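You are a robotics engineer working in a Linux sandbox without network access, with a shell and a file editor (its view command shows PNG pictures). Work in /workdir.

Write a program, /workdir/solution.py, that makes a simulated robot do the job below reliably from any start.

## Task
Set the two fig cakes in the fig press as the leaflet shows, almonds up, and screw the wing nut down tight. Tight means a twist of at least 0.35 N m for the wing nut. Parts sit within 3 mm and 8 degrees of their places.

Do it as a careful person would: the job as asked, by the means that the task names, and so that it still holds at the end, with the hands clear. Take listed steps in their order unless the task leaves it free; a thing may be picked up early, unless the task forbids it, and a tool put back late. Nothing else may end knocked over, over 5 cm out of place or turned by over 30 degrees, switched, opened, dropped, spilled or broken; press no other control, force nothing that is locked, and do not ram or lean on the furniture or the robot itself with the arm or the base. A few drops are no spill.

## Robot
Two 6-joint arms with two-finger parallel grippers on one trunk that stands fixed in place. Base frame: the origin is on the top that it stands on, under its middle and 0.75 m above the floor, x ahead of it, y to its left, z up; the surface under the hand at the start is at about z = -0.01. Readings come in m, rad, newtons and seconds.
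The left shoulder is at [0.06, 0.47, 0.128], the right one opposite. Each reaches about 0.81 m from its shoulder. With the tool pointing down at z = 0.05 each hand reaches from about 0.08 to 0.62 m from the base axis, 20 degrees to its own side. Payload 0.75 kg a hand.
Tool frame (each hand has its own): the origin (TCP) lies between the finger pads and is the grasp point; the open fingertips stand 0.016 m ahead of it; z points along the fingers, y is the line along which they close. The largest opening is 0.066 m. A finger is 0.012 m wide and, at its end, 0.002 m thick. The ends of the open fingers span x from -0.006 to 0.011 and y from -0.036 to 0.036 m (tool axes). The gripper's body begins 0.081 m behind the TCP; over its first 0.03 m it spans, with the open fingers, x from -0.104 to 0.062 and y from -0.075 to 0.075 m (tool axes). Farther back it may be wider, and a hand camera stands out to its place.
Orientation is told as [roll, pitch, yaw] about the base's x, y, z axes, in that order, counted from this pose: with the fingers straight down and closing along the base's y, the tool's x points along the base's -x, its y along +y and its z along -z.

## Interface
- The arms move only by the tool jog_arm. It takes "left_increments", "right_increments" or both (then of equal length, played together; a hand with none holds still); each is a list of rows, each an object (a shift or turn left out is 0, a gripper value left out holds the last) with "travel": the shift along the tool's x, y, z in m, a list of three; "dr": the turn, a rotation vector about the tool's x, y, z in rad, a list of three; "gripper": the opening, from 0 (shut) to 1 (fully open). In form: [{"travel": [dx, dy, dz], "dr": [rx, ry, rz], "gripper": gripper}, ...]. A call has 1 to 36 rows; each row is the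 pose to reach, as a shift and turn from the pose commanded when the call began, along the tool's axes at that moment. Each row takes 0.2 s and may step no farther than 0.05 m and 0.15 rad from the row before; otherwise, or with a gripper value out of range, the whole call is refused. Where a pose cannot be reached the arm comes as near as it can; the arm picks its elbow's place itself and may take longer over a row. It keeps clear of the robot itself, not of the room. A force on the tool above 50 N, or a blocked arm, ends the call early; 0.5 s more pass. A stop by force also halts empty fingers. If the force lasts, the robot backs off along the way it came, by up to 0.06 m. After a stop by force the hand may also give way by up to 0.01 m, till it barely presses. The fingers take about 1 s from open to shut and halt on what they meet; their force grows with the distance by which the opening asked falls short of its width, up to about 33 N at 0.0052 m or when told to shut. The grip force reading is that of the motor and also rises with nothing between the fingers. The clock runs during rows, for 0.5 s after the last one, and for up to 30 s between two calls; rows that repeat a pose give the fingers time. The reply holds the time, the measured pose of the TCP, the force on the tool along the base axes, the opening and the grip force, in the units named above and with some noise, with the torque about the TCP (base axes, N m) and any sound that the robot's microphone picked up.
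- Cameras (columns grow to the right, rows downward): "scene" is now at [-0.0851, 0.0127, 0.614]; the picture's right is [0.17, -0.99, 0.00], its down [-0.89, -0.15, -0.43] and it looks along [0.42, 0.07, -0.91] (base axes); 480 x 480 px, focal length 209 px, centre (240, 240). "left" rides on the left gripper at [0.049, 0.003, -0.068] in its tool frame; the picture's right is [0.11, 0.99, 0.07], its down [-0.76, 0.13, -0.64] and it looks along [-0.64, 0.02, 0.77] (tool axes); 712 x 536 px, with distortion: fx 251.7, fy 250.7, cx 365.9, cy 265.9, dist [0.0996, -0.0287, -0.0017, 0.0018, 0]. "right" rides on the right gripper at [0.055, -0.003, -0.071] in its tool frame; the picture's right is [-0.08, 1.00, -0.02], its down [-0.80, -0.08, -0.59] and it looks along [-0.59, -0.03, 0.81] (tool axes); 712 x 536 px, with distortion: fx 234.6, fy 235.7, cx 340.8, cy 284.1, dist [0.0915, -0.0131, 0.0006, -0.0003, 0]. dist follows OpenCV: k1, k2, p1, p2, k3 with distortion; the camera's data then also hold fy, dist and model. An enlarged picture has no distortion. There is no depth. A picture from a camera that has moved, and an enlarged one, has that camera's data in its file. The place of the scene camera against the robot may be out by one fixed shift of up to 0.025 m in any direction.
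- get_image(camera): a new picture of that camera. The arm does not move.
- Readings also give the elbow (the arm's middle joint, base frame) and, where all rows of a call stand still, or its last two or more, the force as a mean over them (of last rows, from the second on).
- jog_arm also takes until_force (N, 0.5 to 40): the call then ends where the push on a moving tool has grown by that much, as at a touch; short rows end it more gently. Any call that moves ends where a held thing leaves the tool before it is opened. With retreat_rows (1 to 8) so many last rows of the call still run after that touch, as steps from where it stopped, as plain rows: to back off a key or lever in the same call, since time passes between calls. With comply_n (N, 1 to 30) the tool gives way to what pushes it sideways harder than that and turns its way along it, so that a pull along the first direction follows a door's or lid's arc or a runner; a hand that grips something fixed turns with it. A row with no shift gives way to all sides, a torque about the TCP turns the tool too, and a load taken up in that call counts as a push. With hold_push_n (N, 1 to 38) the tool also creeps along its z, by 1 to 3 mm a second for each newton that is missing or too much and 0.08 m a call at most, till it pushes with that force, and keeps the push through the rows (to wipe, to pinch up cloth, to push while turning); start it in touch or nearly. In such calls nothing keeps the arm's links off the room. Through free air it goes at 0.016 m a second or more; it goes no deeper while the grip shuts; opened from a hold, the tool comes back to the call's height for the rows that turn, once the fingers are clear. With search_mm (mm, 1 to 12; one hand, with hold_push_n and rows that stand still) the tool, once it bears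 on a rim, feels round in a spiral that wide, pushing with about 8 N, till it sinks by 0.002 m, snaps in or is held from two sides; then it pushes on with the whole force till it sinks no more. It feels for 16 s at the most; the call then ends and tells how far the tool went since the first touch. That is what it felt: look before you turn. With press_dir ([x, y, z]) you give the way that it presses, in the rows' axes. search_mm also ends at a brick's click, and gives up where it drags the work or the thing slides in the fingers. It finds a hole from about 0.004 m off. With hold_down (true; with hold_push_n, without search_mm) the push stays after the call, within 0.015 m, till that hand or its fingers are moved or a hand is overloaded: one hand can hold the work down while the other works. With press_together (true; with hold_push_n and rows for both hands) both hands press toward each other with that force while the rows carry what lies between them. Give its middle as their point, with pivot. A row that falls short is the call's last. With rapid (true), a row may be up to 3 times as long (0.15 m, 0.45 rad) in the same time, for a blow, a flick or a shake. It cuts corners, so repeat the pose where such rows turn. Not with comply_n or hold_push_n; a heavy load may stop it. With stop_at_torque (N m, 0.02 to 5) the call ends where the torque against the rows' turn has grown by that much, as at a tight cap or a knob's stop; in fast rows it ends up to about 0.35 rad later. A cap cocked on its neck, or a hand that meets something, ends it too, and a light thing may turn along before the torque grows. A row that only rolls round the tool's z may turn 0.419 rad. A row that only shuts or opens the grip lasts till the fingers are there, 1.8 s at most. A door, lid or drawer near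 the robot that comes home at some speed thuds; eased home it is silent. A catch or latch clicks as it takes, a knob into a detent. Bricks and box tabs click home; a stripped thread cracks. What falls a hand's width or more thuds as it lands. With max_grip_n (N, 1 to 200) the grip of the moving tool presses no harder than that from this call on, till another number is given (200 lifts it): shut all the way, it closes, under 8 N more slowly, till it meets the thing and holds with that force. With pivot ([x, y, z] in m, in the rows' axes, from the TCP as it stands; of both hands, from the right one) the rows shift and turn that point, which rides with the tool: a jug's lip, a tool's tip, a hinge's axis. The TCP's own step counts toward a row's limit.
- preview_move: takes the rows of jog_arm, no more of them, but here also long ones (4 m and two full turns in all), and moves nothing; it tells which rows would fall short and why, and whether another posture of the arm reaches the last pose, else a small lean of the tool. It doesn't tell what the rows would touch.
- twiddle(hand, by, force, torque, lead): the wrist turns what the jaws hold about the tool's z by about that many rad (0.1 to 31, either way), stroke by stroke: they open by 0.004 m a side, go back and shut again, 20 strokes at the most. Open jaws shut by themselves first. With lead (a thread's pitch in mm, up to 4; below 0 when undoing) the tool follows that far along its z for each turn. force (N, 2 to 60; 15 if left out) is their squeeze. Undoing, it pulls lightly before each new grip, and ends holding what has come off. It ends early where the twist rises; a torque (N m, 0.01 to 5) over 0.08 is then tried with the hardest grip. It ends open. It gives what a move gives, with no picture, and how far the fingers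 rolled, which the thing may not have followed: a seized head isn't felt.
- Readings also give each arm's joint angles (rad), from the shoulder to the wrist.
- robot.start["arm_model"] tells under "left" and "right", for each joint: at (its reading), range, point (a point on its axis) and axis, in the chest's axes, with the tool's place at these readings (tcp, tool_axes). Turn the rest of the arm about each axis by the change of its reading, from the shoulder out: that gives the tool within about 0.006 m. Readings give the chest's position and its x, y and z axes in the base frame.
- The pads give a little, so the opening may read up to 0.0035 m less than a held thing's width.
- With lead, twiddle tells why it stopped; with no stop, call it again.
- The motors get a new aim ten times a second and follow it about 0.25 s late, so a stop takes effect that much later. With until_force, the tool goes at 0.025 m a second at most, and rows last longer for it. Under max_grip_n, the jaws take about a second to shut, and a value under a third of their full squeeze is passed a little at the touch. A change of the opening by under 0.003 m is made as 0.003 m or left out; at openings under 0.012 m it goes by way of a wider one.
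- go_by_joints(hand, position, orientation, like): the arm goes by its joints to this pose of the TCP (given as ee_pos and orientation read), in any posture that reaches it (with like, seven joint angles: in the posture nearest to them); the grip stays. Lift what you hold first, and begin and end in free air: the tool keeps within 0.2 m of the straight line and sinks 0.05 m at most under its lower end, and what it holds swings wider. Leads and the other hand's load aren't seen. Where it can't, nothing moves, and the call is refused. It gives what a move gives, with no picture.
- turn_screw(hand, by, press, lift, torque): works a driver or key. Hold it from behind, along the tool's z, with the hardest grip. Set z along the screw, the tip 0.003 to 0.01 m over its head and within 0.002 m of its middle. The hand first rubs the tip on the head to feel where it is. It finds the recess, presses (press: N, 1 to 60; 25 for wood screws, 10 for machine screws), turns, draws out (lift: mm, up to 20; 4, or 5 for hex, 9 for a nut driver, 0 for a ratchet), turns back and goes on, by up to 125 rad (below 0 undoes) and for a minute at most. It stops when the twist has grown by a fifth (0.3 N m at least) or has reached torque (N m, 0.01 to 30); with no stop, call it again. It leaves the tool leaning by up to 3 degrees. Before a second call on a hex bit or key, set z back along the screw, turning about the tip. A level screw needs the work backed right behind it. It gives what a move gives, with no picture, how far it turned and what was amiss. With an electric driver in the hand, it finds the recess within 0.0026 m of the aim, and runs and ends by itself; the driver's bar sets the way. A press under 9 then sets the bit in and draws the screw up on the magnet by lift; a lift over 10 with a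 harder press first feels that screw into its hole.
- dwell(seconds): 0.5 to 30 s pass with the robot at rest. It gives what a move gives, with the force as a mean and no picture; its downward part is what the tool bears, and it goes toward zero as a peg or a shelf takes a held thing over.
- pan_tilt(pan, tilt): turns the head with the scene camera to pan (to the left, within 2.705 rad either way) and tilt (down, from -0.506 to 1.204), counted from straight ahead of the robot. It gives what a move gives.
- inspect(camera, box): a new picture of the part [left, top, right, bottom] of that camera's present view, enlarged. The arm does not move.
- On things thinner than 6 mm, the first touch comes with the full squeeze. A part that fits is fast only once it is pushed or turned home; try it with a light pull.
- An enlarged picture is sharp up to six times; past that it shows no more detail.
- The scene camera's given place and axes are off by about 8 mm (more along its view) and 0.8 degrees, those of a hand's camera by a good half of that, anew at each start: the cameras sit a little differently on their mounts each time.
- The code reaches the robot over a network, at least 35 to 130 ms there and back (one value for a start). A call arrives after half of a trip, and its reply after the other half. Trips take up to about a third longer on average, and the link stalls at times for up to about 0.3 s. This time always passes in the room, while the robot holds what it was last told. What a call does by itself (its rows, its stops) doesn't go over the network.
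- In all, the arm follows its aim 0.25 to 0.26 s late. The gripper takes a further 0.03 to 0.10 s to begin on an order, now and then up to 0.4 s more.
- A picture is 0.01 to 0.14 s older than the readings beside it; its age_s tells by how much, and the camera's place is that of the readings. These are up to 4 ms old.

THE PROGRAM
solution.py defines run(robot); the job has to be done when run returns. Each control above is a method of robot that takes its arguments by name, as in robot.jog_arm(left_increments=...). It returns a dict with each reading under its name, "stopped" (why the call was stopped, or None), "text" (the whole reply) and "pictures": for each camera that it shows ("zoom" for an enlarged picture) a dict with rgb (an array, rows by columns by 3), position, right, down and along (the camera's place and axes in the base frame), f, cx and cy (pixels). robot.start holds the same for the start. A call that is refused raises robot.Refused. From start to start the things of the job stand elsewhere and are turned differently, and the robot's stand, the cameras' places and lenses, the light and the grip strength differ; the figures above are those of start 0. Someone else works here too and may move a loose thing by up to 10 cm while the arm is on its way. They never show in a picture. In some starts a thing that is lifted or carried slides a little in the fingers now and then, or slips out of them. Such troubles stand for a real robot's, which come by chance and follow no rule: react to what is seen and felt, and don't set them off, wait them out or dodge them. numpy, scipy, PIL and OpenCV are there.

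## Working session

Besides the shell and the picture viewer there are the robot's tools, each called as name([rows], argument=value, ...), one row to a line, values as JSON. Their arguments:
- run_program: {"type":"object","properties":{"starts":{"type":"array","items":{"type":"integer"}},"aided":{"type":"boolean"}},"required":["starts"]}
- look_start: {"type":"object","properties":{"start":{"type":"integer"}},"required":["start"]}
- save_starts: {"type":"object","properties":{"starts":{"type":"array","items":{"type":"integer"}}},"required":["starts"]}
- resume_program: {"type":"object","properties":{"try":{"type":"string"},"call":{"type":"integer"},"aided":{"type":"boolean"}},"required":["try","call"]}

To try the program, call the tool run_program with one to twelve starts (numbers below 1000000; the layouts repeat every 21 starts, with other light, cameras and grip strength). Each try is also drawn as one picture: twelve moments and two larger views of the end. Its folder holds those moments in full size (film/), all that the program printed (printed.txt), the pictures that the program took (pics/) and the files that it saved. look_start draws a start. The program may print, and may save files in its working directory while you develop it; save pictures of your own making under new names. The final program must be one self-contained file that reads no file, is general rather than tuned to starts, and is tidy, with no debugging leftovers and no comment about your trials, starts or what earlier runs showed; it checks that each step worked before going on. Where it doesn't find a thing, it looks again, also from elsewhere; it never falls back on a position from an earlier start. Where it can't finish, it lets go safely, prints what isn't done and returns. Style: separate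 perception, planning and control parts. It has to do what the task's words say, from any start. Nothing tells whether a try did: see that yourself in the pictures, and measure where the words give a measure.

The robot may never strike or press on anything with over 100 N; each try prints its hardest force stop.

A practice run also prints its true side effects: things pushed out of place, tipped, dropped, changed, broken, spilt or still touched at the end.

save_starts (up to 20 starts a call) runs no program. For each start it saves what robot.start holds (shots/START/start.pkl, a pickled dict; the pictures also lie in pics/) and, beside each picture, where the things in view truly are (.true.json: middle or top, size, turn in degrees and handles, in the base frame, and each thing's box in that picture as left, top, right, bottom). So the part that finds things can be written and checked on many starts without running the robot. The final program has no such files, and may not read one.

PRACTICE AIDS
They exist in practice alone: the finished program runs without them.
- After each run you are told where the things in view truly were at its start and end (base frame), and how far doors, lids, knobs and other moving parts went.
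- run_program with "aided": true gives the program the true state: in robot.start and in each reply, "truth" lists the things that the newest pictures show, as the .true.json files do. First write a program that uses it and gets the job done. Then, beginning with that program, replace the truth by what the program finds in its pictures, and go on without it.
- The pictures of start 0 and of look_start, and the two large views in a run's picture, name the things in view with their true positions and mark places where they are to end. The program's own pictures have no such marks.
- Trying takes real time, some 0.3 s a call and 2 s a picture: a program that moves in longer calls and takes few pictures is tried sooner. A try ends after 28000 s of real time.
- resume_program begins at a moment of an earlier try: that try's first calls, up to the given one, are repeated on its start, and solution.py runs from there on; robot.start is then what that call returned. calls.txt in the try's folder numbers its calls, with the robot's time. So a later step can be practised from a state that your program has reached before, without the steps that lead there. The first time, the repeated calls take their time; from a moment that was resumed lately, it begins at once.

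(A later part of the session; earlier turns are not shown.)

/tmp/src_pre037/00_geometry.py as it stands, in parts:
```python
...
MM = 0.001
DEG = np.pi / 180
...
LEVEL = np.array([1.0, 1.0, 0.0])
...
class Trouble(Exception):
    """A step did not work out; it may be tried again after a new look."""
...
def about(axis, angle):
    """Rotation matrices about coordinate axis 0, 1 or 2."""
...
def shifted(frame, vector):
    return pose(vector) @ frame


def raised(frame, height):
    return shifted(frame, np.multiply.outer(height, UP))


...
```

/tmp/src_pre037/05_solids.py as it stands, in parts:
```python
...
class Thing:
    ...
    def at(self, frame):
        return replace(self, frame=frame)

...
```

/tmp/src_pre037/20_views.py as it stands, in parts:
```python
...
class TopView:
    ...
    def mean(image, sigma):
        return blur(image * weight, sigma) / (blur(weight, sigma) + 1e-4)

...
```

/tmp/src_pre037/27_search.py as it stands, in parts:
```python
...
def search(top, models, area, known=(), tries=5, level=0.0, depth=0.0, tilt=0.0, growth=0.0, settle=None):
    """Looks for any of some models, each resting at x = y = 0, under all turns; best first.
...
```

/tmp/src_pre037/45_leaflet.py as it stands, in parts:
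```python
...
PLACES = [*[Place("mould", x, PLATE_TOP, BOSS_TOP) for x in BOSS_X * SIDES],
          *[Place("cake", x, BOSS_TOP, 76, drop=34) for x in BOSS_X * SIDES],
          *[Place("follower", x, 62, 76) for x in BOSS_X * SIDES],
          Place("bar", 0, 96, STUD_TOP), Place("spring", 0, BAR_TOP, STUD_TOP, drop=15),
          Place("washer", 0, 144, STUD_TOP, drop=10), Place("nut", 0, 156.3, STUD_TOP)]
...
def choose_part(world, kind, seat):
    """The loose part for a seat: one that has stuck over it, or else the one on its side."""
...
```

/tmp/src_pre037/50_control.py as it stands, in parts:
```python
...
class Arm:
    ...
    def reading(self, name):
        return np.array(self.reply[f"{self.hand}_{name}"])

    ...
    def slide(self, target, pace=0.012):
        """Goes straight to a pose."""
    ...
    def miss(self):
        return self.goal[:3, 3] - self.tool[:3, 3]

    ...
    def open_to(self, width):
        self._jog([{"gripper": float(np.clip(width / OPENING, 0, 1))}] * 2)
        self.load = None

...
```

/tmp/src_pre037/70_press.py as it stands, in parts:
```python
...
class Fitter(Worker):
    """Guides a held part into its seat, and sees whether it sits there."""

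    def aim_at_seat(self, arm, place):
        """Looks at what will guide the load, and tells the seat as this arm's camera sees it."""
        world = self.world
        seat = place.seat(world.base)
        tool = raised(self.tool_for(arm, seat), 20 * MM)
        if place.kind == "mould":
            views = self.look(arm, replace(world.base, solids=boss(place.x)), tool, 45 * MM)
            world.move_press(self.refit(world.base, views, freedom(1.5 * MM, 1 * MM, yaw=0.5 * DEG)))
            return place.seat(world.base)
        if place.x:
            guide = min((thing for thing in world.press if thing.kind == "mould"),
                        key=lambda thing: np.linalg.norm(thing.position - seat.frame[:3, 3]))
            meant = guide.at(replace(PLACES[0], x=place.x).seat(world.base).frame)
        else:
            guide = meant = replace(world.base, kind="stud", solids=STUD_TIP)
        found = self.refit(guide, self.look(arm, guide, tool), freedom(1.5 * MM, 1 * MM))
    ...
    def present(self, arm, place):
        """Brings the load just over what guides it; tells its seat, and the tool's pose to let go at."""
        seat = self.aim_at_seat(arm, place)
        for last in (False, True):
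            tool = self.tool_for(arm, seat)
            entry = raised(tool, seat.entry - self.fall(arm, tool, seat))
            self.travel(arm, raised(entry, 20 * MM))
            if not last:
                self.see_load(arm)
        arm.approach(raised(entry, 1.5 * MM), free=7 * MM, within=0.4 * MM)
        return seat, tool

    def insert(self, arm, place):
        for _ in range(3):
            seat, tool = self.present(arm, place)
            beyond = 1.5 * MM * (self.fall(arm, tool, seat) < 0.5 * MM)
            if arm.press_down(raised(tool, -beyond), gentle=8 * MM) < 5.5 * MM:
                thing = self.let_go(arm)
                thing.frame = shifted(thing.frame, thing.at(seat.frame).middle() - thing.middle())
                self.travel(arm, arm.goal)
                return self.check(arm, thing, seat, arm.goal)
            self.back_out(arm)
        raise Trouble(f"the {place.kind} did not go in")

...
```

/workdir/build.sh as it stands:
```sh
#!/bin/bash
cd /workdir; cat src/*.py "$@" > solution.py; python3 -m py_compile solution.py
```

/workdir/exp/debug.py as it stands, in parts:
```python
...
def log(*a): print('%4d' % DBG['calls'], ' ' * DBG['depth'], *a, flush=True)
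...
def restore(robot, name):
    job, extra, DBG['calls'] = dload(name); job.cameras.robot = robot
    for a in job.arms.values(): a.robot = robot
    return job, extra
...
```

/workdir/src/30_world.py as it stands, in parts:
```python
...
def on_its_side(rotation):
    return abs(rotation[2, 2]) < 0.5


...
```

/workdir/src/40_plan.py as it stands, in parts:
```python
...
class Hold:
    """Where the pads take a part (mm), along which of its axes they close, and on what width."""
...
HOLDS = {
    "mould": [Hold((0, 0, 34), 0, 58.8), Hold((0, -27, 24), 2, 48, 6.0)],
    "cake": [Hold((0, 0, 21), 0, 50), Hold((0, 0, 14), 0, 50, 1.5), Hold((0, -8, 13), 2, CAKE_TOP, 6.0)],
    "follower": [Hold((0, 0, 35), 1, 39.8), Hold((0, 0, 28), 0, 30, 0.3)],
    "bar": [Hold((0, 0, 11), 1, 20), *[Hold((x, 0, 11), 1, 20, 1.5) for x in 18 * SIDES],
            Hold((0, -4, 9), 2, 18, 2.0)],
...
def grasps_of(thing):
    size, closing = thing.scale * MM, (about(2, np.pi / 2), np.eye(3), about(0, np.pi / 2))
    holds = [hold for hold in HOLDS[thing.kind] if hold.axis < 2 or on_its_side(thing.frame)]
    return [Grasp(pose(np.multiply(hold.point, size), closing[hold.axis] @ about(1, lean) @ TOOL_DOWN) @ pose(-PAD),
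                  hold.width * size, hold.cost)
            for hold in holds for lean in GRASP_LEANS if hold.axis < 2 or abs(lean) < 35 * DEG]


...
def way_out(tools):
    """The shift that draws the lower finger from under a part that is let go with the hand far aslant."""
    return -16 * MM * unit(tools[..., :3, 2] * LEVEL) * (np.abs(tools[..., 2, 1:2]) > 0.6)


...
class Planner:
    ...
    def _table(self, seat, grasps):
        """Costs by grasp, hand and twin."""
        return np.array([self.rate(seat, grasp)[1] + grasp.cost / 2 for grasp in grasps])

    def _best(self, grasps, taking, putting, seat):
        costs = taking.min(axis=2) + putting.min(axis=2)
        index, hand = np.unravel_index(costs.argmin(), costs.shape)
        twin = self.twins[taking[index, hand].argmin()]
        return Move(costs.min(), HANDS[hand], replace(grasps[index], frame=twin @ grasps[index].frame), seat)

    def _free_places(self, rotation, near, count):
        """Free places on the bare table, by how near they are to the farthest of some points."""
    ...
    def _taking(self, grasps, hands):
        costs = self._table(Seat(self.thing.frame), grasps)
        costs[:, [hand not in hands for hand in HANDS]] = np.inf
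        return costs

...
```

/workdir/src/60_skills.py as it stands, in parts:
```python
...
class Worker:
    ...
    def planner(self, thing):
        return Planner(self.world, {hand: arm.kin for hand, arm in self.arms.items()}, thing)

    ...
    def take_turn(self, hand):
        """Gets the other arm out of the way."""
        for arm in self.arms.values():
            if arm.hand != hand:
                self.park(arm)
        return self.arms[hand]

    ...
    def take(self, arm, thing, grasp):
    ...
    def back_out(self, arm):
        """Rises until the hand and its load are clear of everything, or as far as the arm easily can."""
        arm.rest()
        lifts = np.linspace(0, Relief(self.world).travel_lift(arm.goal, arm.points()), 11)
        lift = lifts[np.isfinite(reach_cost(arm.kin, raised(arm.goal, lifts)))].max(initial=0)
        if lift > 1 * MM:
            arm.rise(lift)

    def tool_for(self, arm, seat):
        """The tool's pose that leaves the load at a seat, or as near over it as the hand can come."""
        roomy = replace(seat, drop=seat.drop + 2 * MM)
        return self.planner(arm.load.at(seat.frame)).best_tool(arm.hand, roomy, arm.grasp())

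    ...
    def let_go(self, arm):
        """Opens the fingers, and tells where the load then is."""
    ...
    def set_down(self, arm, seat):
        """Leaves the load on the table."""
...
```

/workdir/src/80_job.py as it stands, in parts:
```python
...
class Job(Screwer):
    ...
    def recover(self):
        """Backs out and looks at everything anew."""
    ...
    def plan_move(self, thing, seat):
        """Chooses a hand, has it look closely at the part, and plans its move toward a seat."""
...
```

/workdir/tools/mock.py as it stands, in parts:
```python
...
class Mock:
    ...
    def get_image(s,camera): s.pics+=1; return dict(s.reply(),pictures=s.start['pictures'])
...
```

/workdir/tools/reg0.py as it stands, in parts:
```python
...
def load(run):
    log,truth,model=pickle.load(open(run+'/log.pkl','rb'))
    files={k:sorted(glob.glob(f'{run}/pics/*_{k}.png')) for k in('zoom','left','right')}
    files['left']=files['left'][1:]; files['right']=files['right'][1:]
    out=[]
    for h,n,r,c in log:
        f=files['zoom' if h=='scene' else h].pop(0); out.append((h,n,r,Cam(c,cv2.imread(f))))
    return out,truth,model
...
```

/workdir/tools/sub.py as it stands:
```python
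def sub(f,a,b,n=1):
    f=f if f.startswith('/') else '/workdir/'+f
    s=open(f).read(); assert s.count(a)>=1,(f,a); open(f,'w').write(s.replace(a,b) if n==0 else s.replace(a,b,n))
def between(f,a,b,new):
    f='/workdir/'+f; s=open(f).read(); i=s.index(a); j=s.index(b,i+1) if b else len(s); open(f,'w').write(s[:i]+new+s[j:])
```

```bash
cd /workdir && for n in 322 324 326 328; do echo == $n; sed -n '/LAYING/,/holds bar/p' runs/042_start$n/out.txt | grep -v "watch q\|rise ->\|approach\|    fit" | cut -c1-170; done; sed -n '/LAYING/,/TEST/p' runs/042_start323/out.txt | cut -c1-200
```

```text
== 322
 543  LAYING 3.632109234297379
 546  fit#78 bar q=0.81 d=[0.2 0.3 0. ] r=[0. 0. 0.]
 557  grip -> w=20.6 f=33.4
 563   fit#79 bar q=0.84 d=[-0.1 -0.1  0.6] r=[-0.  -0.3 -0.2]
 563   fit#80 bar q=0.84 d=[-0.1 -0.1  0.6] r=[-0.1 -0.3 -0.2]
 563  see_load -> [(array([ 2.5, -0. , 10.7]), array([  0.5,  -0.3, -57.3]), 'w', 20.6)]
 566   fit#81 bar q=0.83 d=[0.1 0.  0. ] r=[-0.  -0.1 -0. ]
 566   fit#82 bar q=0.83 d=[0.1 0.  0. ] r=[-0.  -0.1 -0. ]
 566  see_load -> [(array([ 2.6, -0. , 10.8]), array([  0.6,  -0.3, -57.3]), 'w', 20.6)]
 575  press_down -> -0.1 | 24:0.2/-0.3/1 22:0.2/-1.1/1 21:0.5/-0.1/1 F=[ 1.2 -0.1  1.3]
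 582  TROUBLE TEST: bar laid on its side 
Setback: TEST: bar laid on its side.
 582   recover 
 601  recover -> scale 1.035 table -3.7 bar [345   4   7] t1 q0.87, spring [348 212  26] t0 q0.50, washer [351 252  21] t0 q0.52, nut [341 327  19] t0 q0.57, base [178  8
 601  fill ======== bar 0  t=745 cpu=95
 601   next_move -> left cost 1.4 lean 0 w 20.7 to [178.2  81.6  95.5]
 609   fit#83 bar q=0.72 d=[ 1.5  0.1 -3.6] r=[-0.  -0.  -0.2]
 609   fit#84 bar q=0.71 d=[-0.   0.3 -0.5] r=[-0.4  1.2 -0.1]
 609   next_move -> left cost 1.5 lean 0 w 20.7 to [178.2  81.6  95.5]
 612   fit#85 bar q=0.76 d=[-0.3 -0.1  0. ] r=[0. 0. 0.]
 623   grip -> w=20.6 f=33.2
 629   see_load -> [(array([ 2.1, -0.1, 11.2]), array([ -0.6,  -0.3, -57.3]), 'w', 20.6)]
 636   aim_at_seat -> [177.2  80.6  97. ]
 639   see_load -> [(array([ 2.8,  0. , 10.7]), array([ -0.6,  -0.2, -57.3]), 'w', 20.6)]
 670   press_down -> 0.1 | 191:0.4/-0.2/1 189:0.5/0.8/1 187:0.4/1.0/2 185:0.6/1.1/3 181:0.9/0.3/2 177:0.5/0.2/1 173:0.5/0.2/2 169:0.7/-0.2/1 165:0.8/0.3/2 161:0.2/0.8/2 1
 685   fit#92 bar q=0.69 d=[ 0.4 -0.3 -1.7] r=[-0.5  0.  -0.1]
 685   holds bar True [ 0.4 -0.3 -1.7] tilt 0.6 spin -0.1
== 324
 639  LAYING 5.587045805799317
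 642  fit#96 bar q=0.82 d=[-0.2 -0.1  0. ] r=[0. 0. 0.]
 656  grip -> w=19.8 f=31.5
 662   fit#97 bar q=0.83 d=[0.6 0.3 0.2] r=[ 0.1  0.4 -0. ]
 662   fit#98 bar q=0.83 d=[0.6 0.3 0.2] r=[0.4 0.4 0. ]
 662  see_load -> [(array([ 2.9,  0.3, 12.4]), array([  9.3,   0.5, -56.5]), 'w', 19.8)]
 666   fit#99 bar q=0.82 d=[ 0.9  0.  -0.1] r=[-0.  -0.2 -0.1]
 666   fit#100 bar q=0.82 d=[ 1.   0.  -0.1] r=[-0.1 -0.2 -0.1]
 666  see_load -> [(array([ 3.7,  0.3, 12.4]), array([  9.5,   0.5, -56.5]), 'w', 19.8)]
 675  press_down -> -0.7 | 25:0.6/-0.3/1 23:0.5/-0.2/2 22:0.5/-0.7/2 F=[-1.3 -1.   1.8]
 682  TROUBLE TEST: bar laid on its side 
Setback: TEST: bar laid on its side.
 682   recover 
 701  recover -> scale 1.009 table -1.7 bar [354 -23  10] t2 q0.85, spring [449 235  20] t0 q0.57, washer [444 317  20] t0 q0.64, nut [451 369  19] t0 q0.60, base [270  6
 701  fill ======== bar 0  t=877 cpu=129
 701   next_move -> left cost 2.8 lean 20 w 20.2 to [270.2  63.3  96. ]
 709   fit#101 bar q=0.67 d=[ 1.9 -0.5 -4.5] r=[-0.   0.  -1.2]
 709   fit#102 bar q=0.77 d=[-0.3  0.   0.2] r=[0.2 2.9 0.3]
 709   next_move -> left cost 2.6 lean 20 w 20.2 to [270.2  63.3  96. ]
 712   fit#103 bar q=0.76 d=[-0.3 -0.1  0. ] r=[0. 0. 0.]
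 729   grip -> w=20.2 f=31.0
 735   see_load -> [(array([ 2.3,  0.3, 11.6]), array([ 19.3,   0.3, -53.9]), 'w', 20.2)]
 742   aim_at_seat -> [270.3  63.2  96.3]
 745   see_load -> [(array([ 2.1,  0.3, 11.7]), array([ 19.3,   0.4, -53.9]), 'w', 20.2)]
 757   press_down -> 72.5 | 187:0.5/1.5/1 185:1.0/2.4/2 183:1.0/3.4/10 F=[ 3.2 -1.  10.5]
 769   aim_at_seat -> [270.5  63.2  96.4]
 772   see_load -> [(array([ 1.1,  0.2, 11.4]), array([ 19.1,   0.5, -54. ]), 'w', 19.8)]
 802   press_down -> 0.7 | 187:0.3/-0.0/2 185:0.5/-0.2/2 183:0.8/-0.8/3 181:0.3/-1.4/2 177:0.5/0.7/3 173:0.4/0.2/2 169:0.3/-0.0/2 165:0.6/0.6/3 161:0.7/-0.4/3 157:0.7/0.4
 816   fit#112 bar q=0.77 d=[-0.7 -2.  -0.8] r=[0. 0. 0.]
 816   holds bar True [-0.7 -2.  -0.8] tilt 0.1 spin 0.2
== 326
 603  LAYING 3.408564322000635
 606  fit#83 bar q=0.86 d=[-0.1  0.   0. ] r=[0. 0. 0.]
 619  grip -> w=18.4 f=32.7
 625   fit#84 bar q=0.85 d=[-0.2  0.1 -0. ] r=[ 0.  -0.3 -0.1]
 625   fit#85 bar q=0.85 d=[-0.2  0.1 -0. ] r=[ 0.  -0.3 -0.1]
 625  see_load -> [(array([ 3.6,  0.1, 11.2]), array([ -0.1,   0.2, -57.3]), 'w', 18.4)]
 628   fit#86 bar q=0.86 d=[ 0.1  0.  -0.1] r=[-0.  0. -0.]
 628   fit#87 bar q=0.86 d=[ 0.1  0.  -0.1] r=[-0.2  0.  -0. ]
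 628  see_load -> [(array([ 3.7,  0.1, 11.1]), array([ -0.2,   0.2, -57.3]), 'w', 18.4)]
 637  press_down -> -0.4 | 23:1.0/-0.8/2 21:1.4/-0.7/3 20:0.2/-0.4/2 F=[-0.6 -1.9  1.8]
 644  TROUBLE TEST: bar laid on its side 
Setback: TEST: bar laid on its side.
 644   recover 
 663  recover -> scale 0.931 table -3.8 bar [ 373 -121    7] t85 q0.85, spring [260 303  18] t0 q0.67, washer [293 253  16] t0 q0.67, nut [314 200  15] t0 q0.59, base [15
 663  fill ======== bar 0  t=894 cpu=125
 663   next_move -> right cost 7.7 lean 0 w 16.8 to [ 384.  -120.     2.6]
 671   fit#88 bar q=0.36 d=[ 3.8 -0.9 -3.6] r=[-0.   0.  -0.3]
 671   fit#89 bar q=0.51 d=[ 3.3 -1.  -0.1] r=[-1.7 -6.7 -0.4]
 671   fit#90 bar q=0.50 d=[ 0. -0. -0.] r=[ 0. -0. -0.]
 671   fit#91 bar q=0.55 d=[ 0.4 -0.   0.5] r=[-0.5 -2.  -0. ]
 671   fit#92 bar q=0.81 d=[-1.4  0.8 -2.2] r=[ 2.3 11.7  0. ]
 671   fit#93 bar q=0.83 d=[0.  0.2 0. ] r=[-0.1  0.2 -0. ]
 671   next_move -> right cost 1.2 lean -10 w 18.6 to [157.1   1.   86. ]
 674   fit#94 bar q=0.86 d=[0.1 0.4 0. ] r=[0. 0. 0.]
 688   grip -> w=18.4 f=33.0
 694   see_load -> [(array([ 2.3,  0.1, 11.2]), array([ -9.7,   0.5, -56.5]), 'w', 18.4)]
 701   aim_at_seat -> [157.5   0.5  86.6]
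 704   see_load -> [(array([ 2.2,  0.1, 11.2]), array([ -9.7,   0.4, -56.5]), 'w', 18.4)]
 736   press_down -> 0.8 | 172:0.3/-0.1/2 170:0.8/0.1/2 168:0.1/-0.2/2 166:0.5/0.8/3 162:0.2/0.7/3 158:0.1/0.5/1 154:0.3/1.7/2 150:0.1/1.3/2 146:0.1/0.9/2 142:0.2/0.7/2 1
 750   fit#101 bar q=0.72 d=[-0.2 -0.8 -1.3] r=[ 0.3 -0.5  0.1]
 750   holds bar True [-0.2 -0.8 -1.3] tilt 0.3 spin 0.1
== 328
 542  LAYING 3.384806647079398
 545  fit#72 bar q=0.81 d=[-0.2 -0.4  0. ] r=[0. 0. 0.]
 556  grip -> w=19.8 f=32.6
 562   fit#73 bar q=0.86 d=[-0.3  0.3  0.2] r=[ 0.2 -0.3  0.1]
 562   fit#74 bar q=0.86 d=[-0.3  0.3  0.3] r=[ 0.6 -0.3  0.1]
 562  see_load -> [(array([ 0.6,  0.4, 10.2]), array([  0.6,  -0.2, -57.3]), 'w', 19.8)]
 565   fit#75 bar q=0.80 d=[-0.  -0.  -0.1] r=[0.  0.1 0. ]
 565   fit#76 bar q=0.80 d=[ 0.  -0.  -0.1] r=[0.1 0.1 0. ]
 565  see_load -> [(array([ 0.6,  0.3, 10.2]), array([  0.6,  -0.1, -57.3]), 'w', 19.8)]
 578  press_down -> 0.1 | 20:0.7/-0.0/1 18:1.3/1.7/2 17:1.8/0.1/1 F=[ 1.4 -0.4  1.4]
 585  TROUBLE TEST: bar laid on its side 
Setback: TEST: bar laid on its side.
 585   recover 
 611  recover -> scale 1.004 table -6.8 bar [347 -70   3] t5 q0.81, spring [ 125 -103   15] t0 q0.70, washer [ 111 -167   10] t0 q0.74, nut [  79 -226   11] t0 q0.63, bas
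 611  fill ======== bar 0  t=779 cpu=102
 611   next_move -> right cost 3.1 lean 0 w 20.1 to [132.   36.   -6.8]
 619   fit#77 bar q=0.50 d=[ 1.6  0.1 -2.4] r=[-0.   0.   0.1]
 619   fit#78 bar q=0.67 d=[ 1.6  0.6 -2.2] r=[ 4.1 -0.2  0.1]
 619   fit#79 bar q=0.66 d=[-0. -0. -0.] r=[-0. -0. -0.]
 619   fit#80 bar q=0.67 d=[ 0.4  0.4 -0.6] r=[ 0.1 -0.  -0. ]
 619   next_move -> right cost 3.1 lean 0 w 20.1 to [132.   36.   -6.8]
 622   fit#81 bar q=0.68 d=[-0.2  0.   0. ] r=[0. 0. 0.]
 634   grip -> w=19.8 f=33.1
 640   see_load -> [(array([ 0.9,  0.4, 10.6]), array([  1. ,   0.4, -57.3]), 'w', 19.8)]
 644   see_load -> [(array([ 1. ,  0.3, 10.1]), array([  0.7,   0.3, -57.3]), 'w', 19.8)]
 654   press_down -> 0.6 | 15:0.5/0.3/2 13:0.7/-1.5/2 11:0.5/0.1/2 11:0.5/0.6/2 F=[ 0.  -1.6  2. ]
 660   next_move -> left cost 1.0 lean 0 w 20.1 to [260.8  98.   88.5]
 671   fit#86 bar q=0.69 d=[ 1.4 -0.3 -1.8] r=[0.  0.  0.7]
 671   fit#87 bar q=0.72 d=[ 0.1  0.1 -0.4] r=[-0.1  0.5 -0. ]
 671   next_move -> left cost 1.0 lean 0 w 20.1 to [260.8  98.   88.5]
 674   fit#88 bar q=0.85 d=[-0.2  0.   0. ] r=[0. 0. 0.]
 685   grip -> w=20.0 f=32.5
 691   see_load -> [(array([ 1.3, -0.2, 11.2]), array([  0.4,  -0.1, -57.3]), 'w', 20.0)]
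 697   aim_at_seat -> [260.6  97.9  88.8]
 700   see_load -> [(array([ 1.3, -0.3, 11.3]), array([  0.4,  -0.1, -57.3]), 'w', 20.0)]
 728   press_down -> 1.2 | 180:1.0/1.0/2 178:1.0/1.8/2 176:0.4/0.4/1 174:0.2/0.3/2 170:0.2/1.1/1 166:0.1/0.2/2 162:0.3/0.6/2 158:0.7/0.3/2 154:0.4/0.3/2 150:0.5/1.1/1 146
 743   fit#95 bar q=0.75 d=[ 0.1 -0.  -0.7] r=[-0.3  0.5  0. ]
 743   holds bar True [ 0.1 -0.  -0.7] tilt 0.3 spin 0.1
 542  LAYING 3.406362564232374
 545  fit#66 bar q=0.86 d=[0.  0.1 0. ] r=[0. 0. 0.]
 558  approach ->  | 41:0.9/1.0/1 35:1.3/2.6/4 31:0.7/0.1/3 29:0.5/1.0/3 25:1.7/0.4/4 21:0.8/-0.5/4 17:0.7/0.8/4 16:0.9/-0.2/4 15:0.7/-1.1/3 14:0.7/-0.1/3 13:0.5/0.6/4 13:1.3/-1.5/3 F=[-2.9 -3.7  2.7]
 559  grip -> w=18.6 f=32.7
 563  rise ->  | 16:1.1/-2.9/-5 20:0.4/-2.2/-7 26:0.5/-1.8/-7 33:0.4/-1.5/-7 F=[ 1.8  2.1 -7.3]
 565   fit#67 bar q=0.90 d=[-0.2 -0.5  0.9] r=[0.3 0.4 0.2]
 565   fit#68 bar q=0.91 d=[-0.3 -0.5  1.1] r=[0.2 0.4 0.2]
 565  see_load -> [(array([ 2.6, -0.5, 10.2]), array([ -0.3,   0.5, -57.3]), 'w', 18.599999999999998)]
 566  watch q=0.53 d=[ 0.8 -0.   0.2] r=[ 0.  0. -0.]
 570   fit#69 bar q=0.80 d=[-0.6  0.2  0.2] r=[-0.  -0.3 -0. ]
 570   fit#70 bar q=0.81 d=[-0.7  0.2  0.4] r=[-0.2 -0.3 -0. ]
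 570  see_load -> [(array([ 2. , -0.3, 10.4]), array([  0. ,   0.5, -57.3]), 'w', 18.599999999999998)]
 576  approach ->  | 37:0.5/2.1/0 31:0.8/2.0/2 27:0.1/0.4/3 25:0.5/0.1/2 22:0.5/0.7/2 F=[ 1.  -0.7  1.6]
 579  press_down -> -2.0 | 20:1.2/-0.7/1 18:1.3/-2.8/1 17:0.9/-2.0/-0 F=[ 1.3 -0.6 -0.1]
 586  rise ->  | 17:2.5/2.0/2 20:1.8/0.9/-4 24:2.5/-1.5/-6 30:2.1/1.2/-5 39:1.0/-1.2/-5 42:0.3/-0.2/-5 F=[ 2.7  2.7 -5. ]
 586  TROUBLE TEST: bar laid on its side 
```

```bash
cd /workdir && sed -n '/======== nut/,/holds nut/p' runs/042_start321/out.txt | grep -v "watch q\|rise ->\|approach" | cut -c1-170 | head -150
```

```text
 837  fill ======== nut 0  t=1007 cpu=107
 837   next_move -> right cost 3.1 lean 0 w 19.9 to [132.    0.   -7.3]
 848   fit#114 nut q=0.52 d=[ 1.5 -2.  -5.3] r=[ 0.   0.  -0.3]
 848   fit#115 nut q=0.54 d=[ 1.5 -2.  -5.3] r=[ 0.6 -0.7 -0.2]
 848   next_move -> right cost 3.1 lean 0 w 19.9 to [132.    0.   -7.3]
 851   fit#116 nut q=0.57 d=[-0.1  0.   0. ] r=[0. 0. 0.]
 851   fit#117 nut q=0.57 d=[-0.1  0.   0. ] r=[0. 0. 0.]
 868   grip -> w=18.3 f=22.3
 874    fit#118 nut q=0.72 d=[ 0.3 -0.2 -0.8] r=[0.3 0.6 0.3]
 874    fit#119 nut q=0.71 d=[ 0.3 -0.2 -1. ] r=[0.2 0.8 0.3]
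 874   see_load -> [(array([ 0.3, -0.2,  5.7]), array([ -0.3,  -0.1, -57.3]), 'w', 18.3)]
 878    fit#120 nut q=0.77 d=[ 0.1  0.1 -0.2] r=[ 0.   0.2 -1.2]
 878    fit#121 nut q=0.76 d=[ 0.1  0.1 -0.2] r=[ 0.1  0.2 -1.2]
 878   see_load -> [(array([ 0.4, -0.1,  5.5]), array([ -0.5,  -0.1, -57.3]), 'w', 18.3)]
 888   press_down -> 2.9 | 14:0.2/0.2/2 12:0.5/0.7/2 10:0.5/2.5/5 10:0.9/2.9/8 F=[-0.9 -5.5  8.5]
 895   next_move -> left cost 1.0 lean 0 w 19.9 to [259.1  89.7 149.7]
 906   fit#122 nut q=0.52 d=[-0.9  1.4  0.1] r=[ 0.  -0.  -1.3]
 906   fit#123 nut q=0.56 d=[-0.9  1.3 -0.1] r=[-0.9 -1.  -1.5]
 906   next_move -> left cost 1.0 lean 0 w 19.9 to [259.1  89.7 149.7]
 909   fit#124 nut q=0.54 d=[-0.3 -0.2  0. ] r=[0. 0. 0.]
 909   fit#125 nut q=0.53 d=[-0.3 -0.1  0. ] r=[0. 0. 0.]
 923   grip -> w=18.6 f=22.9
 929    fit#126 nut q=0.69 d=[ 1.1 -0.5 -1.3] r=[0.5 0.5 0.5]
 929    fit#127 nut q=0.71 d=[ 1.3 -0.6 -1.6] r=[0.6 0.7 0.4]
 929   see_load -> [(array([ 1. , -0.6,  4.6]), array([ -0.4,   0.8, -57.3]), 'w', 18.599999999999998)]
 936    fit#128 stud q=0.71 d=[0.3 0.8 2.2] r=[0. 0. 0.]
 936   aim_at_seat -> [259.5  90.4 151.8]
 939    fit#129 nut q=0.67 d=[ 0.5 -0.1  1.4] r=[-0.3  0.6  0.2]
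 939    fit#130 nut q=0.68 d=[ 0.3 -0.1  1.8] r=[-0.4  0.4  0.3]
 939   see_load -> [(array([ 1.5, -0.7,  6.1]), array([ -1.1,   0.5, -57.3]), 'w', 18.0)]
 948   press_down -> 12.7 | 181:0.2/0.6/8 179:0.2/2.5/8 F=[-0.3 -0.5  8.1]
 959    fit#131 stud q=0.67 d=[0.2 0.8 1.4] r=[0. 0. 0.]
 959   aim_at_seat -> [259.4  90.4 151.1]
 962    fit#132 nut q=0.69 d=[-0.2  0.   0.3] r=[-0.1  0.   0. ]
 962    fit#133 nut q=0.69 d=[-0.2  0.1  0.3] r=[-0.1  0.   0. ]
 962   see_load -> [(array([ 1.3, -0.7,  6.3]), array([ -1.1,   0.4, -57.3]), 'w', 18.0)]
 973   press_down -> 13.3 | 181:1.1/1.6/7 179:1.6/3.2/13 F=[ 3.5 -6.7 13. ]
 984    fit#134 stud q=0.69 d=[0.3 0.6 1.8] r=[0. 0. 0.]
 984   aim_at_seat -> [259.4  90.3 151.5]
 987    fit#135 nut q=0.67 d=[-0.7  0.2  0.1] r=[0.6 4.2 0.2]
 987    fit#136 nut q=0.66 d=[-0.6  0.1 -0. ] r=[ 0.4  4.8 -0.1]
 987   see_load -> [(array([ 0.7, -0.5,  6.4]), array([ -5.3,   1. , -57. ]), 'w', 18.0)]
 998   press_down -> 11.3 | 182:0.3/1.2/4 180:0.2/1.6/10 178:0.2/3.1/11 F=[ 1.3 -3.5 10.6]
1003   TROUBLE the nut did not go in 
Setback: the nut did not go in.
1003   recover 
1031  recover -> scale 0.995 table -7.3 base [259  90  77] t0 q0.53
1031  fill ======== nut 0  t=1214 cpu=133
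1038    fit#137 stud q=0.62 d=[0.2 0.3 1. ] r=[0. 0. 0.]
1038   aim_at_seat -> [259.7  90.4 150.7]
1041    fit#138 nut q=0.67 d=[-0.6 -0.1  0.1] r=[-0.2  6.9 -0.3]
1041    fit#139 nut q=0.68 d=[-0.7  0.1  0.3] r=[ 0.2  6.8 -1.1]
1041   see_load -> [(array([ 0. , -0.6,  6.5]), array([-12.1,   0.8, -56. ]), 'w', 18.0)]
1041   TROUBLE the nut cannot be set down as it is held 
Setback: the nut cannot be set down as it is held.
1041   recover 
1073     fit#140 nut q=0.70 d=[-0.1  0.1  0.1] r=[0.3 0.2 0.2]
1073     fit#141 nut q=0.69 d=[-0.1  0.1  0.1] r=[ 0.7  0.2 -0. ]
1073    see_load -> [(array([-0.1, -0.5,  6.6]), array([-12.3,   1. , -55.9]), 'w', 18.0)]
1084    press_down -> 1.7 | 15:0.5/0.5/5 13:0.8/0.7/18 11:0.7/1.4/24 11:0.7/1.7/19 F=[-1.9  4.1 19. ]
1091  recover -> scale 0.995 table -7.3 nut [192 288   6] t0 q0.70, base [259  90  77] t0 q0.53
1091  fill ======== nut 0  t=1270 cpu=139
1091   next_move -> left cost 3.6 lean -10 w 19.9 to [192.  288.   -7.3]
1098   fit#142 nut q=0.54 d=[ 1.9 -1.   0.2] r=[ 0. -0. -0.]
1098   fit#143 nut q=0.57 d=[ 2.  -1.1  0.2] r=[-0.6 -0.8 -0.1]
1098   next_move -> left cost 3.6 lean -10 w 19.9 to [192.  288.   -7.3]
1101   fit#144 nut q=0.53 d=[-0.   0.1  0. ] r=[0. 0. 0.]
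1101   fit#145 nut q=0.53 d=[-0.   0.1  0. ] r=[0. 0. 0.]
1118   grip -> w=18.6 f=22.4
1124    fit#146 nut q=0.69 d=[ 0.8 -0.7 -1.3] r=[0.2 0.6 0.4]
1124    fit#147 nut q=0.67 d=[ 1.1 -0.7 -1.7] r=[ 0.2  1.2 -0.9]
1124   see_load -> [(array([ 0.1, -0.7,  5. ]), array([-10.1,  -0.5, -56.4]), 'w', 18.599999999999998)]
1127    fit#148 nut q=0.68 d=[ 0.3 -0.1 -0.4] r=[ 0.2  0.5 -0.1]
1127    fit#149 nut q=0.68 d=[ 0.3 -0.1 -0.4] r=[ 0.3  0.5 -0.1]
1127   see_load -> [(array([ 0.4, -0.8,  4.6]), array([-10.6,  -0.3, -56.3]), 'w', 18.599999999999998)]
1136   press_down -> 2.6 | 14:0.8/0.3/5 12:0.7/0.4/8 10:0.6/2.1/23 F=[-7.1  7.1 23.3]
1143   next_move -> left cost 1.0 lean 0 w 19.9 to [259.3  90.1 149.7]
1150   fit#150 nut q=0.53 d=[1.9 0.8 0.5] r=[-0.  -0.   0.9]
1150   fit#151 nut q=0.56 d=[1.9 0.7 0.4] r=[ 0.1 -1.6  1.3]
1150   next_move -> left cost 1.0 lean 0 w 19.9 to [259.3  90.1 149.7]
1153   fit#152 nut q=0.55 d=[-0.3 -0.1  0. ] r=[0. 0. 0.]
1153   fit#153 nut q=0.55 d=[-0.3 -0.1  0. ] r=[0. 0. 0.]
1167   grip -> w=18.3 f=22.6
1173    fit#154 nut q=0.68 d=[ 0.9 -0.6 -1.1] r=[0.5 0.6 0.7]
1173    fit#155 nut q=0.69 d=[ 1.  -0.6 -1.3] r=[0.6 0.8 0.7]
1173   see_load -> [(array([ 1.2, -0.6,  5. ]), array([ -0.4,   0.7, -57.3]), 'w', 18.3)]
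1180    fit#156 stud q=0.61 d=[-0.   0.3  1.8] r=[0. 0. 0.]
1180   aim_at_seat -> [259.3  90.4 151.5]
1183    fit#157 nut q=0.68 d=[ 0.3 -0.1  1. ] r=[-0.4  0.7  0.2]
1183    fit#158 nut q=0.67 d=[ 0.2 -0.1  1.1] r=[-0.9  0.6 -0.2]
1183   see_load -> [(array([ 1.5, -0.7,  6. ]), array([ -1.1,   0.3, -57.3]), 'w', 18.0)]
1194   press_down -> 12.7 | 181:0.8/0.7/3 179:0.9/2.5/11 F=[ 3.6 -6.7 10.8]
1205    fit#159 stud q=0.71 d=[0.1 0.4 2.2] r=[0. 0. 0.]
1205   aim_at_seat -> [259.5  90.5 151.8]
1208    fit#160 nut q=0.67 d=[-0.2  0.1  0.2] r=[0.  0.3 0.1]
1208    fit#161 nut q=0.68 d=[-0.2  0.1  0.2] r=[0.1 0.3 0.1]
1208   see_load -> [(array([ 1.3, -0.7,  6.2]), array([ -1.5,   0.3, -57.3]), 'w', 18.0)]
1220   press_down -> 11.2 | 182:0.7/2.5/3 180:0.6/1.9/7 178:0.1/3.1/12 F=[ 1.7 -5.1 12.4]
1231    fit#162 stud q=0.71 d=[0.1 0.2 1.6] r=[0. 0. 0.]
1231   aim_at_seat -> [259.5  90.3 151.3]
1234    fit#163 nut q=0.68 d=[-0.1  0.   0. ] r=[ 0.2  1.2 -0. ]
1234    fit#164 nut q=0.69 d=[-0.2  0.   0.1] r=[0.2 1.  0. ]
1234   see_load -> [(array([ 1.1, -0.6,  6.2]), array([ -2.6,   0.5, -57.2]), 'w', 18.0)]
1246   press_down -> 11.3 | 181:0.4/-0.2/5 179:0.5/1.5/10 177:0.5/3.1/12 F=[ 0.7 -0.9 11.7]
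1251   TROUBLE the nut did not go in 
Setback: the nut did not go in.
1251   recover 
1279  recover -> scale 0.995 table -7.3 base [259  90  77] t0 q0.53
1279  fill ======== nut 0  t=1458 cpu=161
1286    fit#165 stud q=0.64 d=[0.1 0.2 1.3] r=[0. 0. 0.]
1286   aim_at_seat -> [259.5  90.2 151. ]
1289    fit#166 nut q=0.66 d=[-0.9  0.1  0. ] r=[ 0.2  8.6 -0.2]
1289    fit#167 nut q=0.68 d=[-1.   0.1  0.1] r=[0.7 9.1 0.1]
1289   see_load -> [(array([ 0.2, -0.6,  6.3]), array([-11.2,   0.7, -56.2]), 'w', 18.3)]
1289   TROUBLE the nut cannot be set down as it is held 
Setback: the nut cannot be set down as it is held.
1289   recover 
1321     fit#168 nut q=0.72 d=[ 0.5 -0.2  1.9] r=[-0.6  0.2 -0. ]
1321     fit#169 nut q=0.67 d=[ 0.2 -0.1  2.5] r=[-0.9  0.2 -1.1]
1321    see_load -> [(array([ 0.7, -0.8,  8.2]), array([-11.4,   0.1, -56.2]), 'w', 17.7)]
1331    press_down -> 3.4 | 17:0.2/-0.1/4 15:0.2/1.3/18 13:0.5/2.9/21 F=[-2.7  6.8 21. ]
1338  recover -> scale 0.995 table -7.3 nut [144 264   6] t0 q0.72, base [259  90  77] t0 q0.53
1338  fill ======== nut 0  t=1524 cpu=166
1338   next_move -> left cost 1.0 lean 0 w 19.9 to [259.4  90.  149.7]
1345   fit#170 nut q=0.54 d=[ 0.6 -2.6  0.3] r=[-0.   0.   0.7]
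1345   fit#171 nut q=0.58 d=[ 0.6 -2.6  0.3] r=[-1.1 -0.6  0.5]
1345   next_move -> left cost 1.0 lean 0 w 19.9 to [259.4  90.  149.7]
1348   fit#172 nut q=0.56 d=[ 0.2 -0.1  0. ] r=[0. 0. 0.]
1348   fit#173 nut q=0.56 d=[ 0.2 -0.1  0. ] r=[0. 0. 0.]
1362   grip -> w=18.6 f=22.2
1368    fit#174 nut q=0.71 d=[ 1.1 -0.7 -1.2] r=[-0.   0.5  0.7]
1368    fit#175 nut q=0.67 d=[ 1.2 -0.6 -1.4] r=[-0.1  1.1 -0.5]
1368   see_load -> [(array([ 1.2, -0.7,  4.7]), array([ -0.4,   0.1, -57.3]), 'w', 18.599999999999998)]
1375    fit#176 stud q=0.70 d=[0.1 0.3 1.6] r=[0. 0. 0.]
1375   aim_at_seat -> [259.5  90.3 151.3]
1378    fit#177 nut q=0.68 d=[ 0.2 -0.  -0.3] r=[-0.   0.5  0.1]
1378    fit#178 nut q=0.69 d=[ 0.2 -0.  -0.3] r=[-0.   0.5  0. ]
1378   see_load -> [(array([ 1.4, -0.7,  4.4]), array([ -1. ,   0. , -57.3]), 'w', 18.599999999999998)]
1393   press_down -> 1.8 | 179:0.5/1.0/2 177:0.8/1.2/4 175:0.4/-1.0/4 173:0.6/-0.0/5 169:0.3/0.7/4 167:0.5/1.8/12 F=[ 0.7 -0.1 11.8]
1408   fit#179 nut q=0.60 d=[ 0.3 -0.3 -0.8] r=[-1.2 -0.6  1. ]
1408   fit#180 nut q=0.59 d=[ 0.3 -0.3 -0.8] r=[-1.3 -0.5  1. ]
1408   holds nut True [ 0.3 -0.3 -0.8] tilt 1.3 spin 1.0
```

```bash
cd /workdir && cat exp/res.py; cat > /tmp/stat.py <<'E'
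import glob,re,numpy as np,collections
rows=[]
for f in sorted(glob.glob('runs/03[3-9]_start*/out.txt')+glob.glob('runs/04*_start*/out.txt')):
    kind=hand=None; first=None; stud=None; load=None; fresh=False; k=0
    for l in open(f):
        m=re.search(r'======== (\w+)',l)
        if m:
            if m.group(1)!=kind: k=0
            kind=m.group(1)
        m=re.search(r'next_move -> (\w+) cost \S+ lean (\S+)',l)
        if m: hand,lean=m.groups()
        if 'grip ->' in l: fresh=True
        m=re.search(r'fit#\d+ (\w+) q=(\S+) d=\[(.*?)\]',l)
        if m:
            d=np.array(m.group(3).split(),float)
            if m.group(1)=='stud': stud=d
            elif fresh: first=d; fresh=False
        m=re.search(r'see_load -> \[\(array\(\[(.*?)\]',l)
        if m: load=np.array(m.group(1).split(','),float)
        m=re.search(r'press_down -> (\S+) \|(.*)F=',l)
        if m and stud is not None:
            F=[float(x.split('/')[-1]) for x in m.group(2).split()[:4]]
            rows.append((f[5:-8],kind,hand,lean,k,float(m.group(1))>5.5,first,load,stud,max(F))); stud=None; k+=1
for kind in ('bar','spring','washer','nut'):
    R=[r for r in rows if r[1]==kind and r[4]==0]
    print(kind,len(R),'first misses',sum(r[5] for r in R),'first d mean',np.mean([r[6] for r in R],0).round(2),np.std([r[6] for r in R],0).round(2),'y',np.std([r[7][1] for r in R]).round(2))
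for r in rows:
    if r[5] or r[4]: print(*r)
E
python3 /tmp/stat.py
```

```text
def main(robot):
    job, _ = restore(robot, '/workdir/runs/037_start161/ck_852.pkl')
    Job.SETBACKS = 5
    try: job.work()
    finally: job.leave()
bar 57 first misses 2 first d mean [-0.23 -0.09  0.25] [0.51 0.18 0.49] y 0.18
spring 53 first misses 2 first d mean [ 0.05 -0.08 -0.16] [0.51 0.22 0.48] y 0.24
washer 52 first misses 2 first d mean [ 0.05 -0.07 -0.16] [0.42 0.21 0.31] y 0.2
nut 51 first misses 2 first d mean [ 0.33 -0.11 -0.53] [0.4  0.19 0.36] y 0.2
033_start117 spring right -20 0 True [ 0.  0. -0.] [ 3.8  0.1 15.7] [-0.9 -0.3  1. ] 3.0
033_start117 spring right -20 1 False [ 0.  0. -0.] [ 4.8  0.1 17.2] [-1.  -0.4  0.9] 4.0
033_start124 washer right -20 0 True [0.4 0.3 0.1] [2.2 0.3 9.8] [1.  2.2 1.2] 8.0
033_start124 washer right -20 1 True [0.4 0.3 0.1] [ 2.1  0.2 10. ] [1.1 1.8 1.6] 8.0
033_start124 washer right -20 2 False [0.4 0.3 0.1] [ 3.   0.3 11.5] [1.6 2.6 2.5] 4.0
036_start146 washer right -20 0 True [ 0.9 -0.1 -0.6] [ 1.9 -0.1  7.9] [0.3 1.2 0.7] 7.0
036_start146 washer right -20 1 True [ 0.9 -0.1 -0.6] [ 1.9 -0.1  7.9] [0.4 1.  0.8] 4.0
036_start146 washer right -20 2 False [ 0.9 -0.1 -0.6] [ 1.9 -0.1  7.9] [0.3 1.  1.3] 3.0
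037_start150 nut left 0 0 True [ 0.8  0.1 -0.5] [1.1 0.1 3.7] [-0.3  0.1  1.9] 10.0
037_start150 nut left 0 1 True [ 0.8  0.1 -0.5] [1.5 0.  6.2] [-0.3  0.1  2.2] 8.0
037_start150 nut left 0 2 False [ 0.8  0.1 -0.5] [1.  0.1 6.8] [-0.3  0.2  2.1] 4.0
037_start154 bar right -20 0 True [-0.8 -0.  -0.2] [-0.  -0.7 11.3] [-0.1  0.1  0.5] 4.0
037_start154 bar right -20 1 True [-0.8 -0.  -0.2] [-0.5 -0.6 11.2] [-0.3 -0.   0.6] 3.0
037_start154 bar right -20 2 True [-0.8 -0.  -0.2] [-0.4 -0.7 11.3] [-0.1  0.1  0.5] 6.0
037_start154 bar right -20 3 True [-0.8 -0.  -0.2] [ 1.2 -0.8 11.7] [ 0.  -0.4  0.6] 3.0
037_start154 bar right -20 4 True [-0.8 -0.  -0.2] [ 2.5 -0.7 10.5] [ 0.2 -0.4  0.4] 5.0
037_start154 bar right -20 5 True [-0.8 -0.  -0.2] [ 2.7 -0.7 10.5] [ 0.  -0.4  0.8] 6.0
037_start154 bar right -20 6 False [-0.6 -0.1 -0.3] [ 3.3 -0.1 11.6] [ 0.1 -0.3  0.2] 2.0
042_start321 nut left 0 0 True [ 1.1 -0.5 -1.3] [ 1.5 -0.7  6.1] [0.3 0.8 2.2] 8.0
042_start321 nut left 0 1 True [ 1.1 -0.5 -1.3] [ 1.3 -0.7  6.3] [0.2 0.8 1.4] 13.0
042_start321 nut left 0 2 True [ 1.1 -0.5 -1.3] [ 0.7 -0.5  6.4] [0.3 0.6 1.8] 11.0
042_start321 nut left 0 3 False [ 1.1 -0.5 -1.3] [-0.1 -0.5  6.6] [0.2 0.3 1. ] 24.0
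042_start321 nut left 0 4 True [ 0.9 -0.6 -1.1] [ 1.5 -0.7  6. ] [-0.   0.3  1.8] 11.0
042_start321 nut left 0 5 True [ 0.9 -0.6 -1.1] [ 1.3 -0.7  6.2] [0.1 0.4 2.2] 12.0
042_start321 nut left 0 6 True [ 0.9 -0.6 -1.1] [ 1.1 -0.6  6.2] [0.1 0.2 1.6] 12.0
042_start321 nut left 0 7 False [ 0.9 -0.6 -1.1] [ 0.7 -0.8  8.2] [0.1 0.2 1.3] 21.0
042_start321 nut left 0 8 False [ 1.1 -0.7 -1.2] [ 1.4 -0.7  4.4] [0.1 0.3 1.6] 5.0
042_start323 spring left 0 0 True [-1.   0.1  1.1] [ 1.4  0.1 16.6] [-0.7  0.   1. ] 4.0
042_start323 spring left 0 1 False [-1.   0.1  1.1] [ 1.4  0.1 16.6] [-0.7  0.2  1. ] 5.0
042_start324 bar left 20 0 True [ 0.2  0.4 -0.7] [ 2.1  0.3 11.7] [ 0.1 -0.2  0.3] 10.0
042_start324 bar left 20 1 False [ 0.2  0.4 -0.7] [ 1.1  0.2 11.4] [ 0.3 -0.1  0.3] 3.0
```

```bash
cd /workdir && python3 - <<'E'
exec(open('tools/sub.py').read())
sub('src/70_press.py','''    """Guides a held part into its seat, and sees whether it sits there."""

''','''    """Guides a held part into its seat, and sees whether it sits there."""

    # An error of the pictures comes again at the next try, so after each miss the aim is shifted (tool axes).
    NUDGES = 0.8 * MM * np.array([(0, 0, 0), (1, 0, 0), (-1, 0, 0), (0, -1, 0), (0, 1, 0)])

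    def __init__(self, robot):
        super().__init__(robot)
        self.misses = 0

''')
sub('src/70_press.py','''            tool = self.tool_for(arm, seat)
            entry =''','''            tool = self.tool_for(arm, seat)
            tool = shifted(tool, LEVEL * (tool[:3, :3] @ self.NUDGES[self.misses % len(self.NUDGES)]))
            entry =''')
sub('src/70_press.py','''                thing = self.let_go(arm)
                thing.frame = shifted''','''                self.misses = 0
                thing = self.let_go(arm)
                thing.frame = shifted''')
sub('src/70_press.py','''            self.back_out(arm)
        raise Trouble(f"the {place.kind} did not go in")''','''            self.misses += 1
            self.back_out(arm)
        raise Trouble(f"the {place.kind} did not go in")''')
E
ls runs/042_start322/ck_*; grep -n "======== bar" runs/042_start322/out.txt; sed -n 176,184p runs/042_start322/out.txt | cut -c1-150
```

```text
runs/042_start322/ck_169.pkl
runs/042_start322/ck_240.pkl
runs/042_start322/ck_306.pkl
runs/042_start322/ck_375.pkl
runs/042_start322/ck_455.pkl
runs/042_start322/ck_582.pkl
runs/042_start322/ck_601.pkl
runs/042_start322/ck_685.pkl
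runs/042_start322/ck_767.pkl
runs/042_start322/ck_836.pkl
runs/042_start322/ck_908.pkl
runs/042_start322/ck_96.pkl
203: 601  fill ======== bar 0  t=745 cpu=95
 535   fit#75 follower q=0.45 d=[-0.4  0.5 -0.3] r=[0.6 1.5 0.1]
 535   holds follower True [-0.4  0.5 -0.3] tilt 1.4 spin 0.6
 535  next_move -> right cost 2.5 lean -20 w 20.7 to [177.7  80.2  95.5]
 537  watch q=0.44 d=[0.4 1.2 0.2] r=[ 0.  0. -0.]
 537  watch q=0.44 d=[0.4 1.2 0.2] r=[ 0.  0. -0.]
 543  fit#76 bar q=0.82 d=[ 0.1 -0.5 -0.1] r=[ 0.  0. -0.]
 543  fit#77 bar q=0.82 d=[-0.  -0.4  0.1] r=[ 0.1 -0.  -0. ]
 543  next_move -> right cost 2.5 lean -20 w 20.7 to [177.7  80.2  95.5]
 543  LAYING 3.632109234297379
```

```bash
cd /workdir && cat > exp/roll2.py <<'E'

def bar_truth(robot, arm, tag):
    T = robot.get_image(camera=arm.hand)['truth']
    T = T if isinstance(T, list) else sum((v if isinstance(v, list) else v.get('things', []) for v in T.values() if isinstance(v, (list, dict))), [])
    log('TRUTH', tag, [(t['centre'], t['yaw'], t['tilt'], t['foot_top_z']) for t in T if 'bar' in t['name']], 'tcp', arm.tool[:3, 3] / MM, 'z', arm.tool[:3, 2].round(2).tolist(), 'miss', arm.miss() / MM, 'F', arm.reading('force'), 'w %.1f' % (arm.width / MM))
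def main(robot):
    job, _ = restore(robot, '/workdir/runs/042_start322/ck_601.pkl'); job.misses = 0
    def let_go(arm):
        thing = arm.load.at(arm.tool @ arm.load.frame); bar_truth(robot, arm, 'down')
        if arm.miss()[2] < -1.5 * MM:
            arm.height_trim -= arm.miss()[2] + 0.5 * MM
            arm.slide(arm.goal)
        w = arm.width
        for o in (4, 8, 13):
            arm.open_to(w + o * MM); bar_truth(robot, arm, 'open %d' % o)
        job.world.loose.append(thing)
        for i in range(4):
            arm.slide(shifted(arm.goal, way_out(arm.goal) / 4), pace=2 * MM); bar_truth(robot, arm, 'out %d' % i)
        for i in range(3):
            arm.slide(raised(arm.goal, 8 * MM)); bar_truth(robot, arm, 'up %d' % i)
        return thing
    job.let_go = let_go
    for i in range(4):
        seat = PLACES[6].seat(job.world.base); thing = choose_part(job.world, 'bar', seat)
        try:
            move = job.plan_move(thing, seat)
            if not on_its_side(thing.frame):
                H = HOLDS['bar']; HOLDS['bar'] = [Hold((0, 0, 13.5), 1, 20)]; G = grasps_of(thing); HOLDS['bar'] = H
                p = job.planner(thing); T = p._taking(G, [move.hand])
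                move = min((p._best(G, T, p._table(s, G), s) for s in p._free_places(about(0, (49 if i == 0 else 52) * DEG), [thing.position], 25)), key=lambda m: m.cost); log('LAYING', move.cost)
            arm = job.take_turn(move.hand); job.take(arm, thing, move.grasp); job.set_down(arm, move.seat)
        except Trouble: pass
        job.world.loose = [t for t in job.world.loose if t.kind != 'bar']; job.recover()
E
./build.sh && python3 tools/lint.py && ./build.sh exp/debug.py exp/roll2.py
```

```text
lines 2655 long []
```

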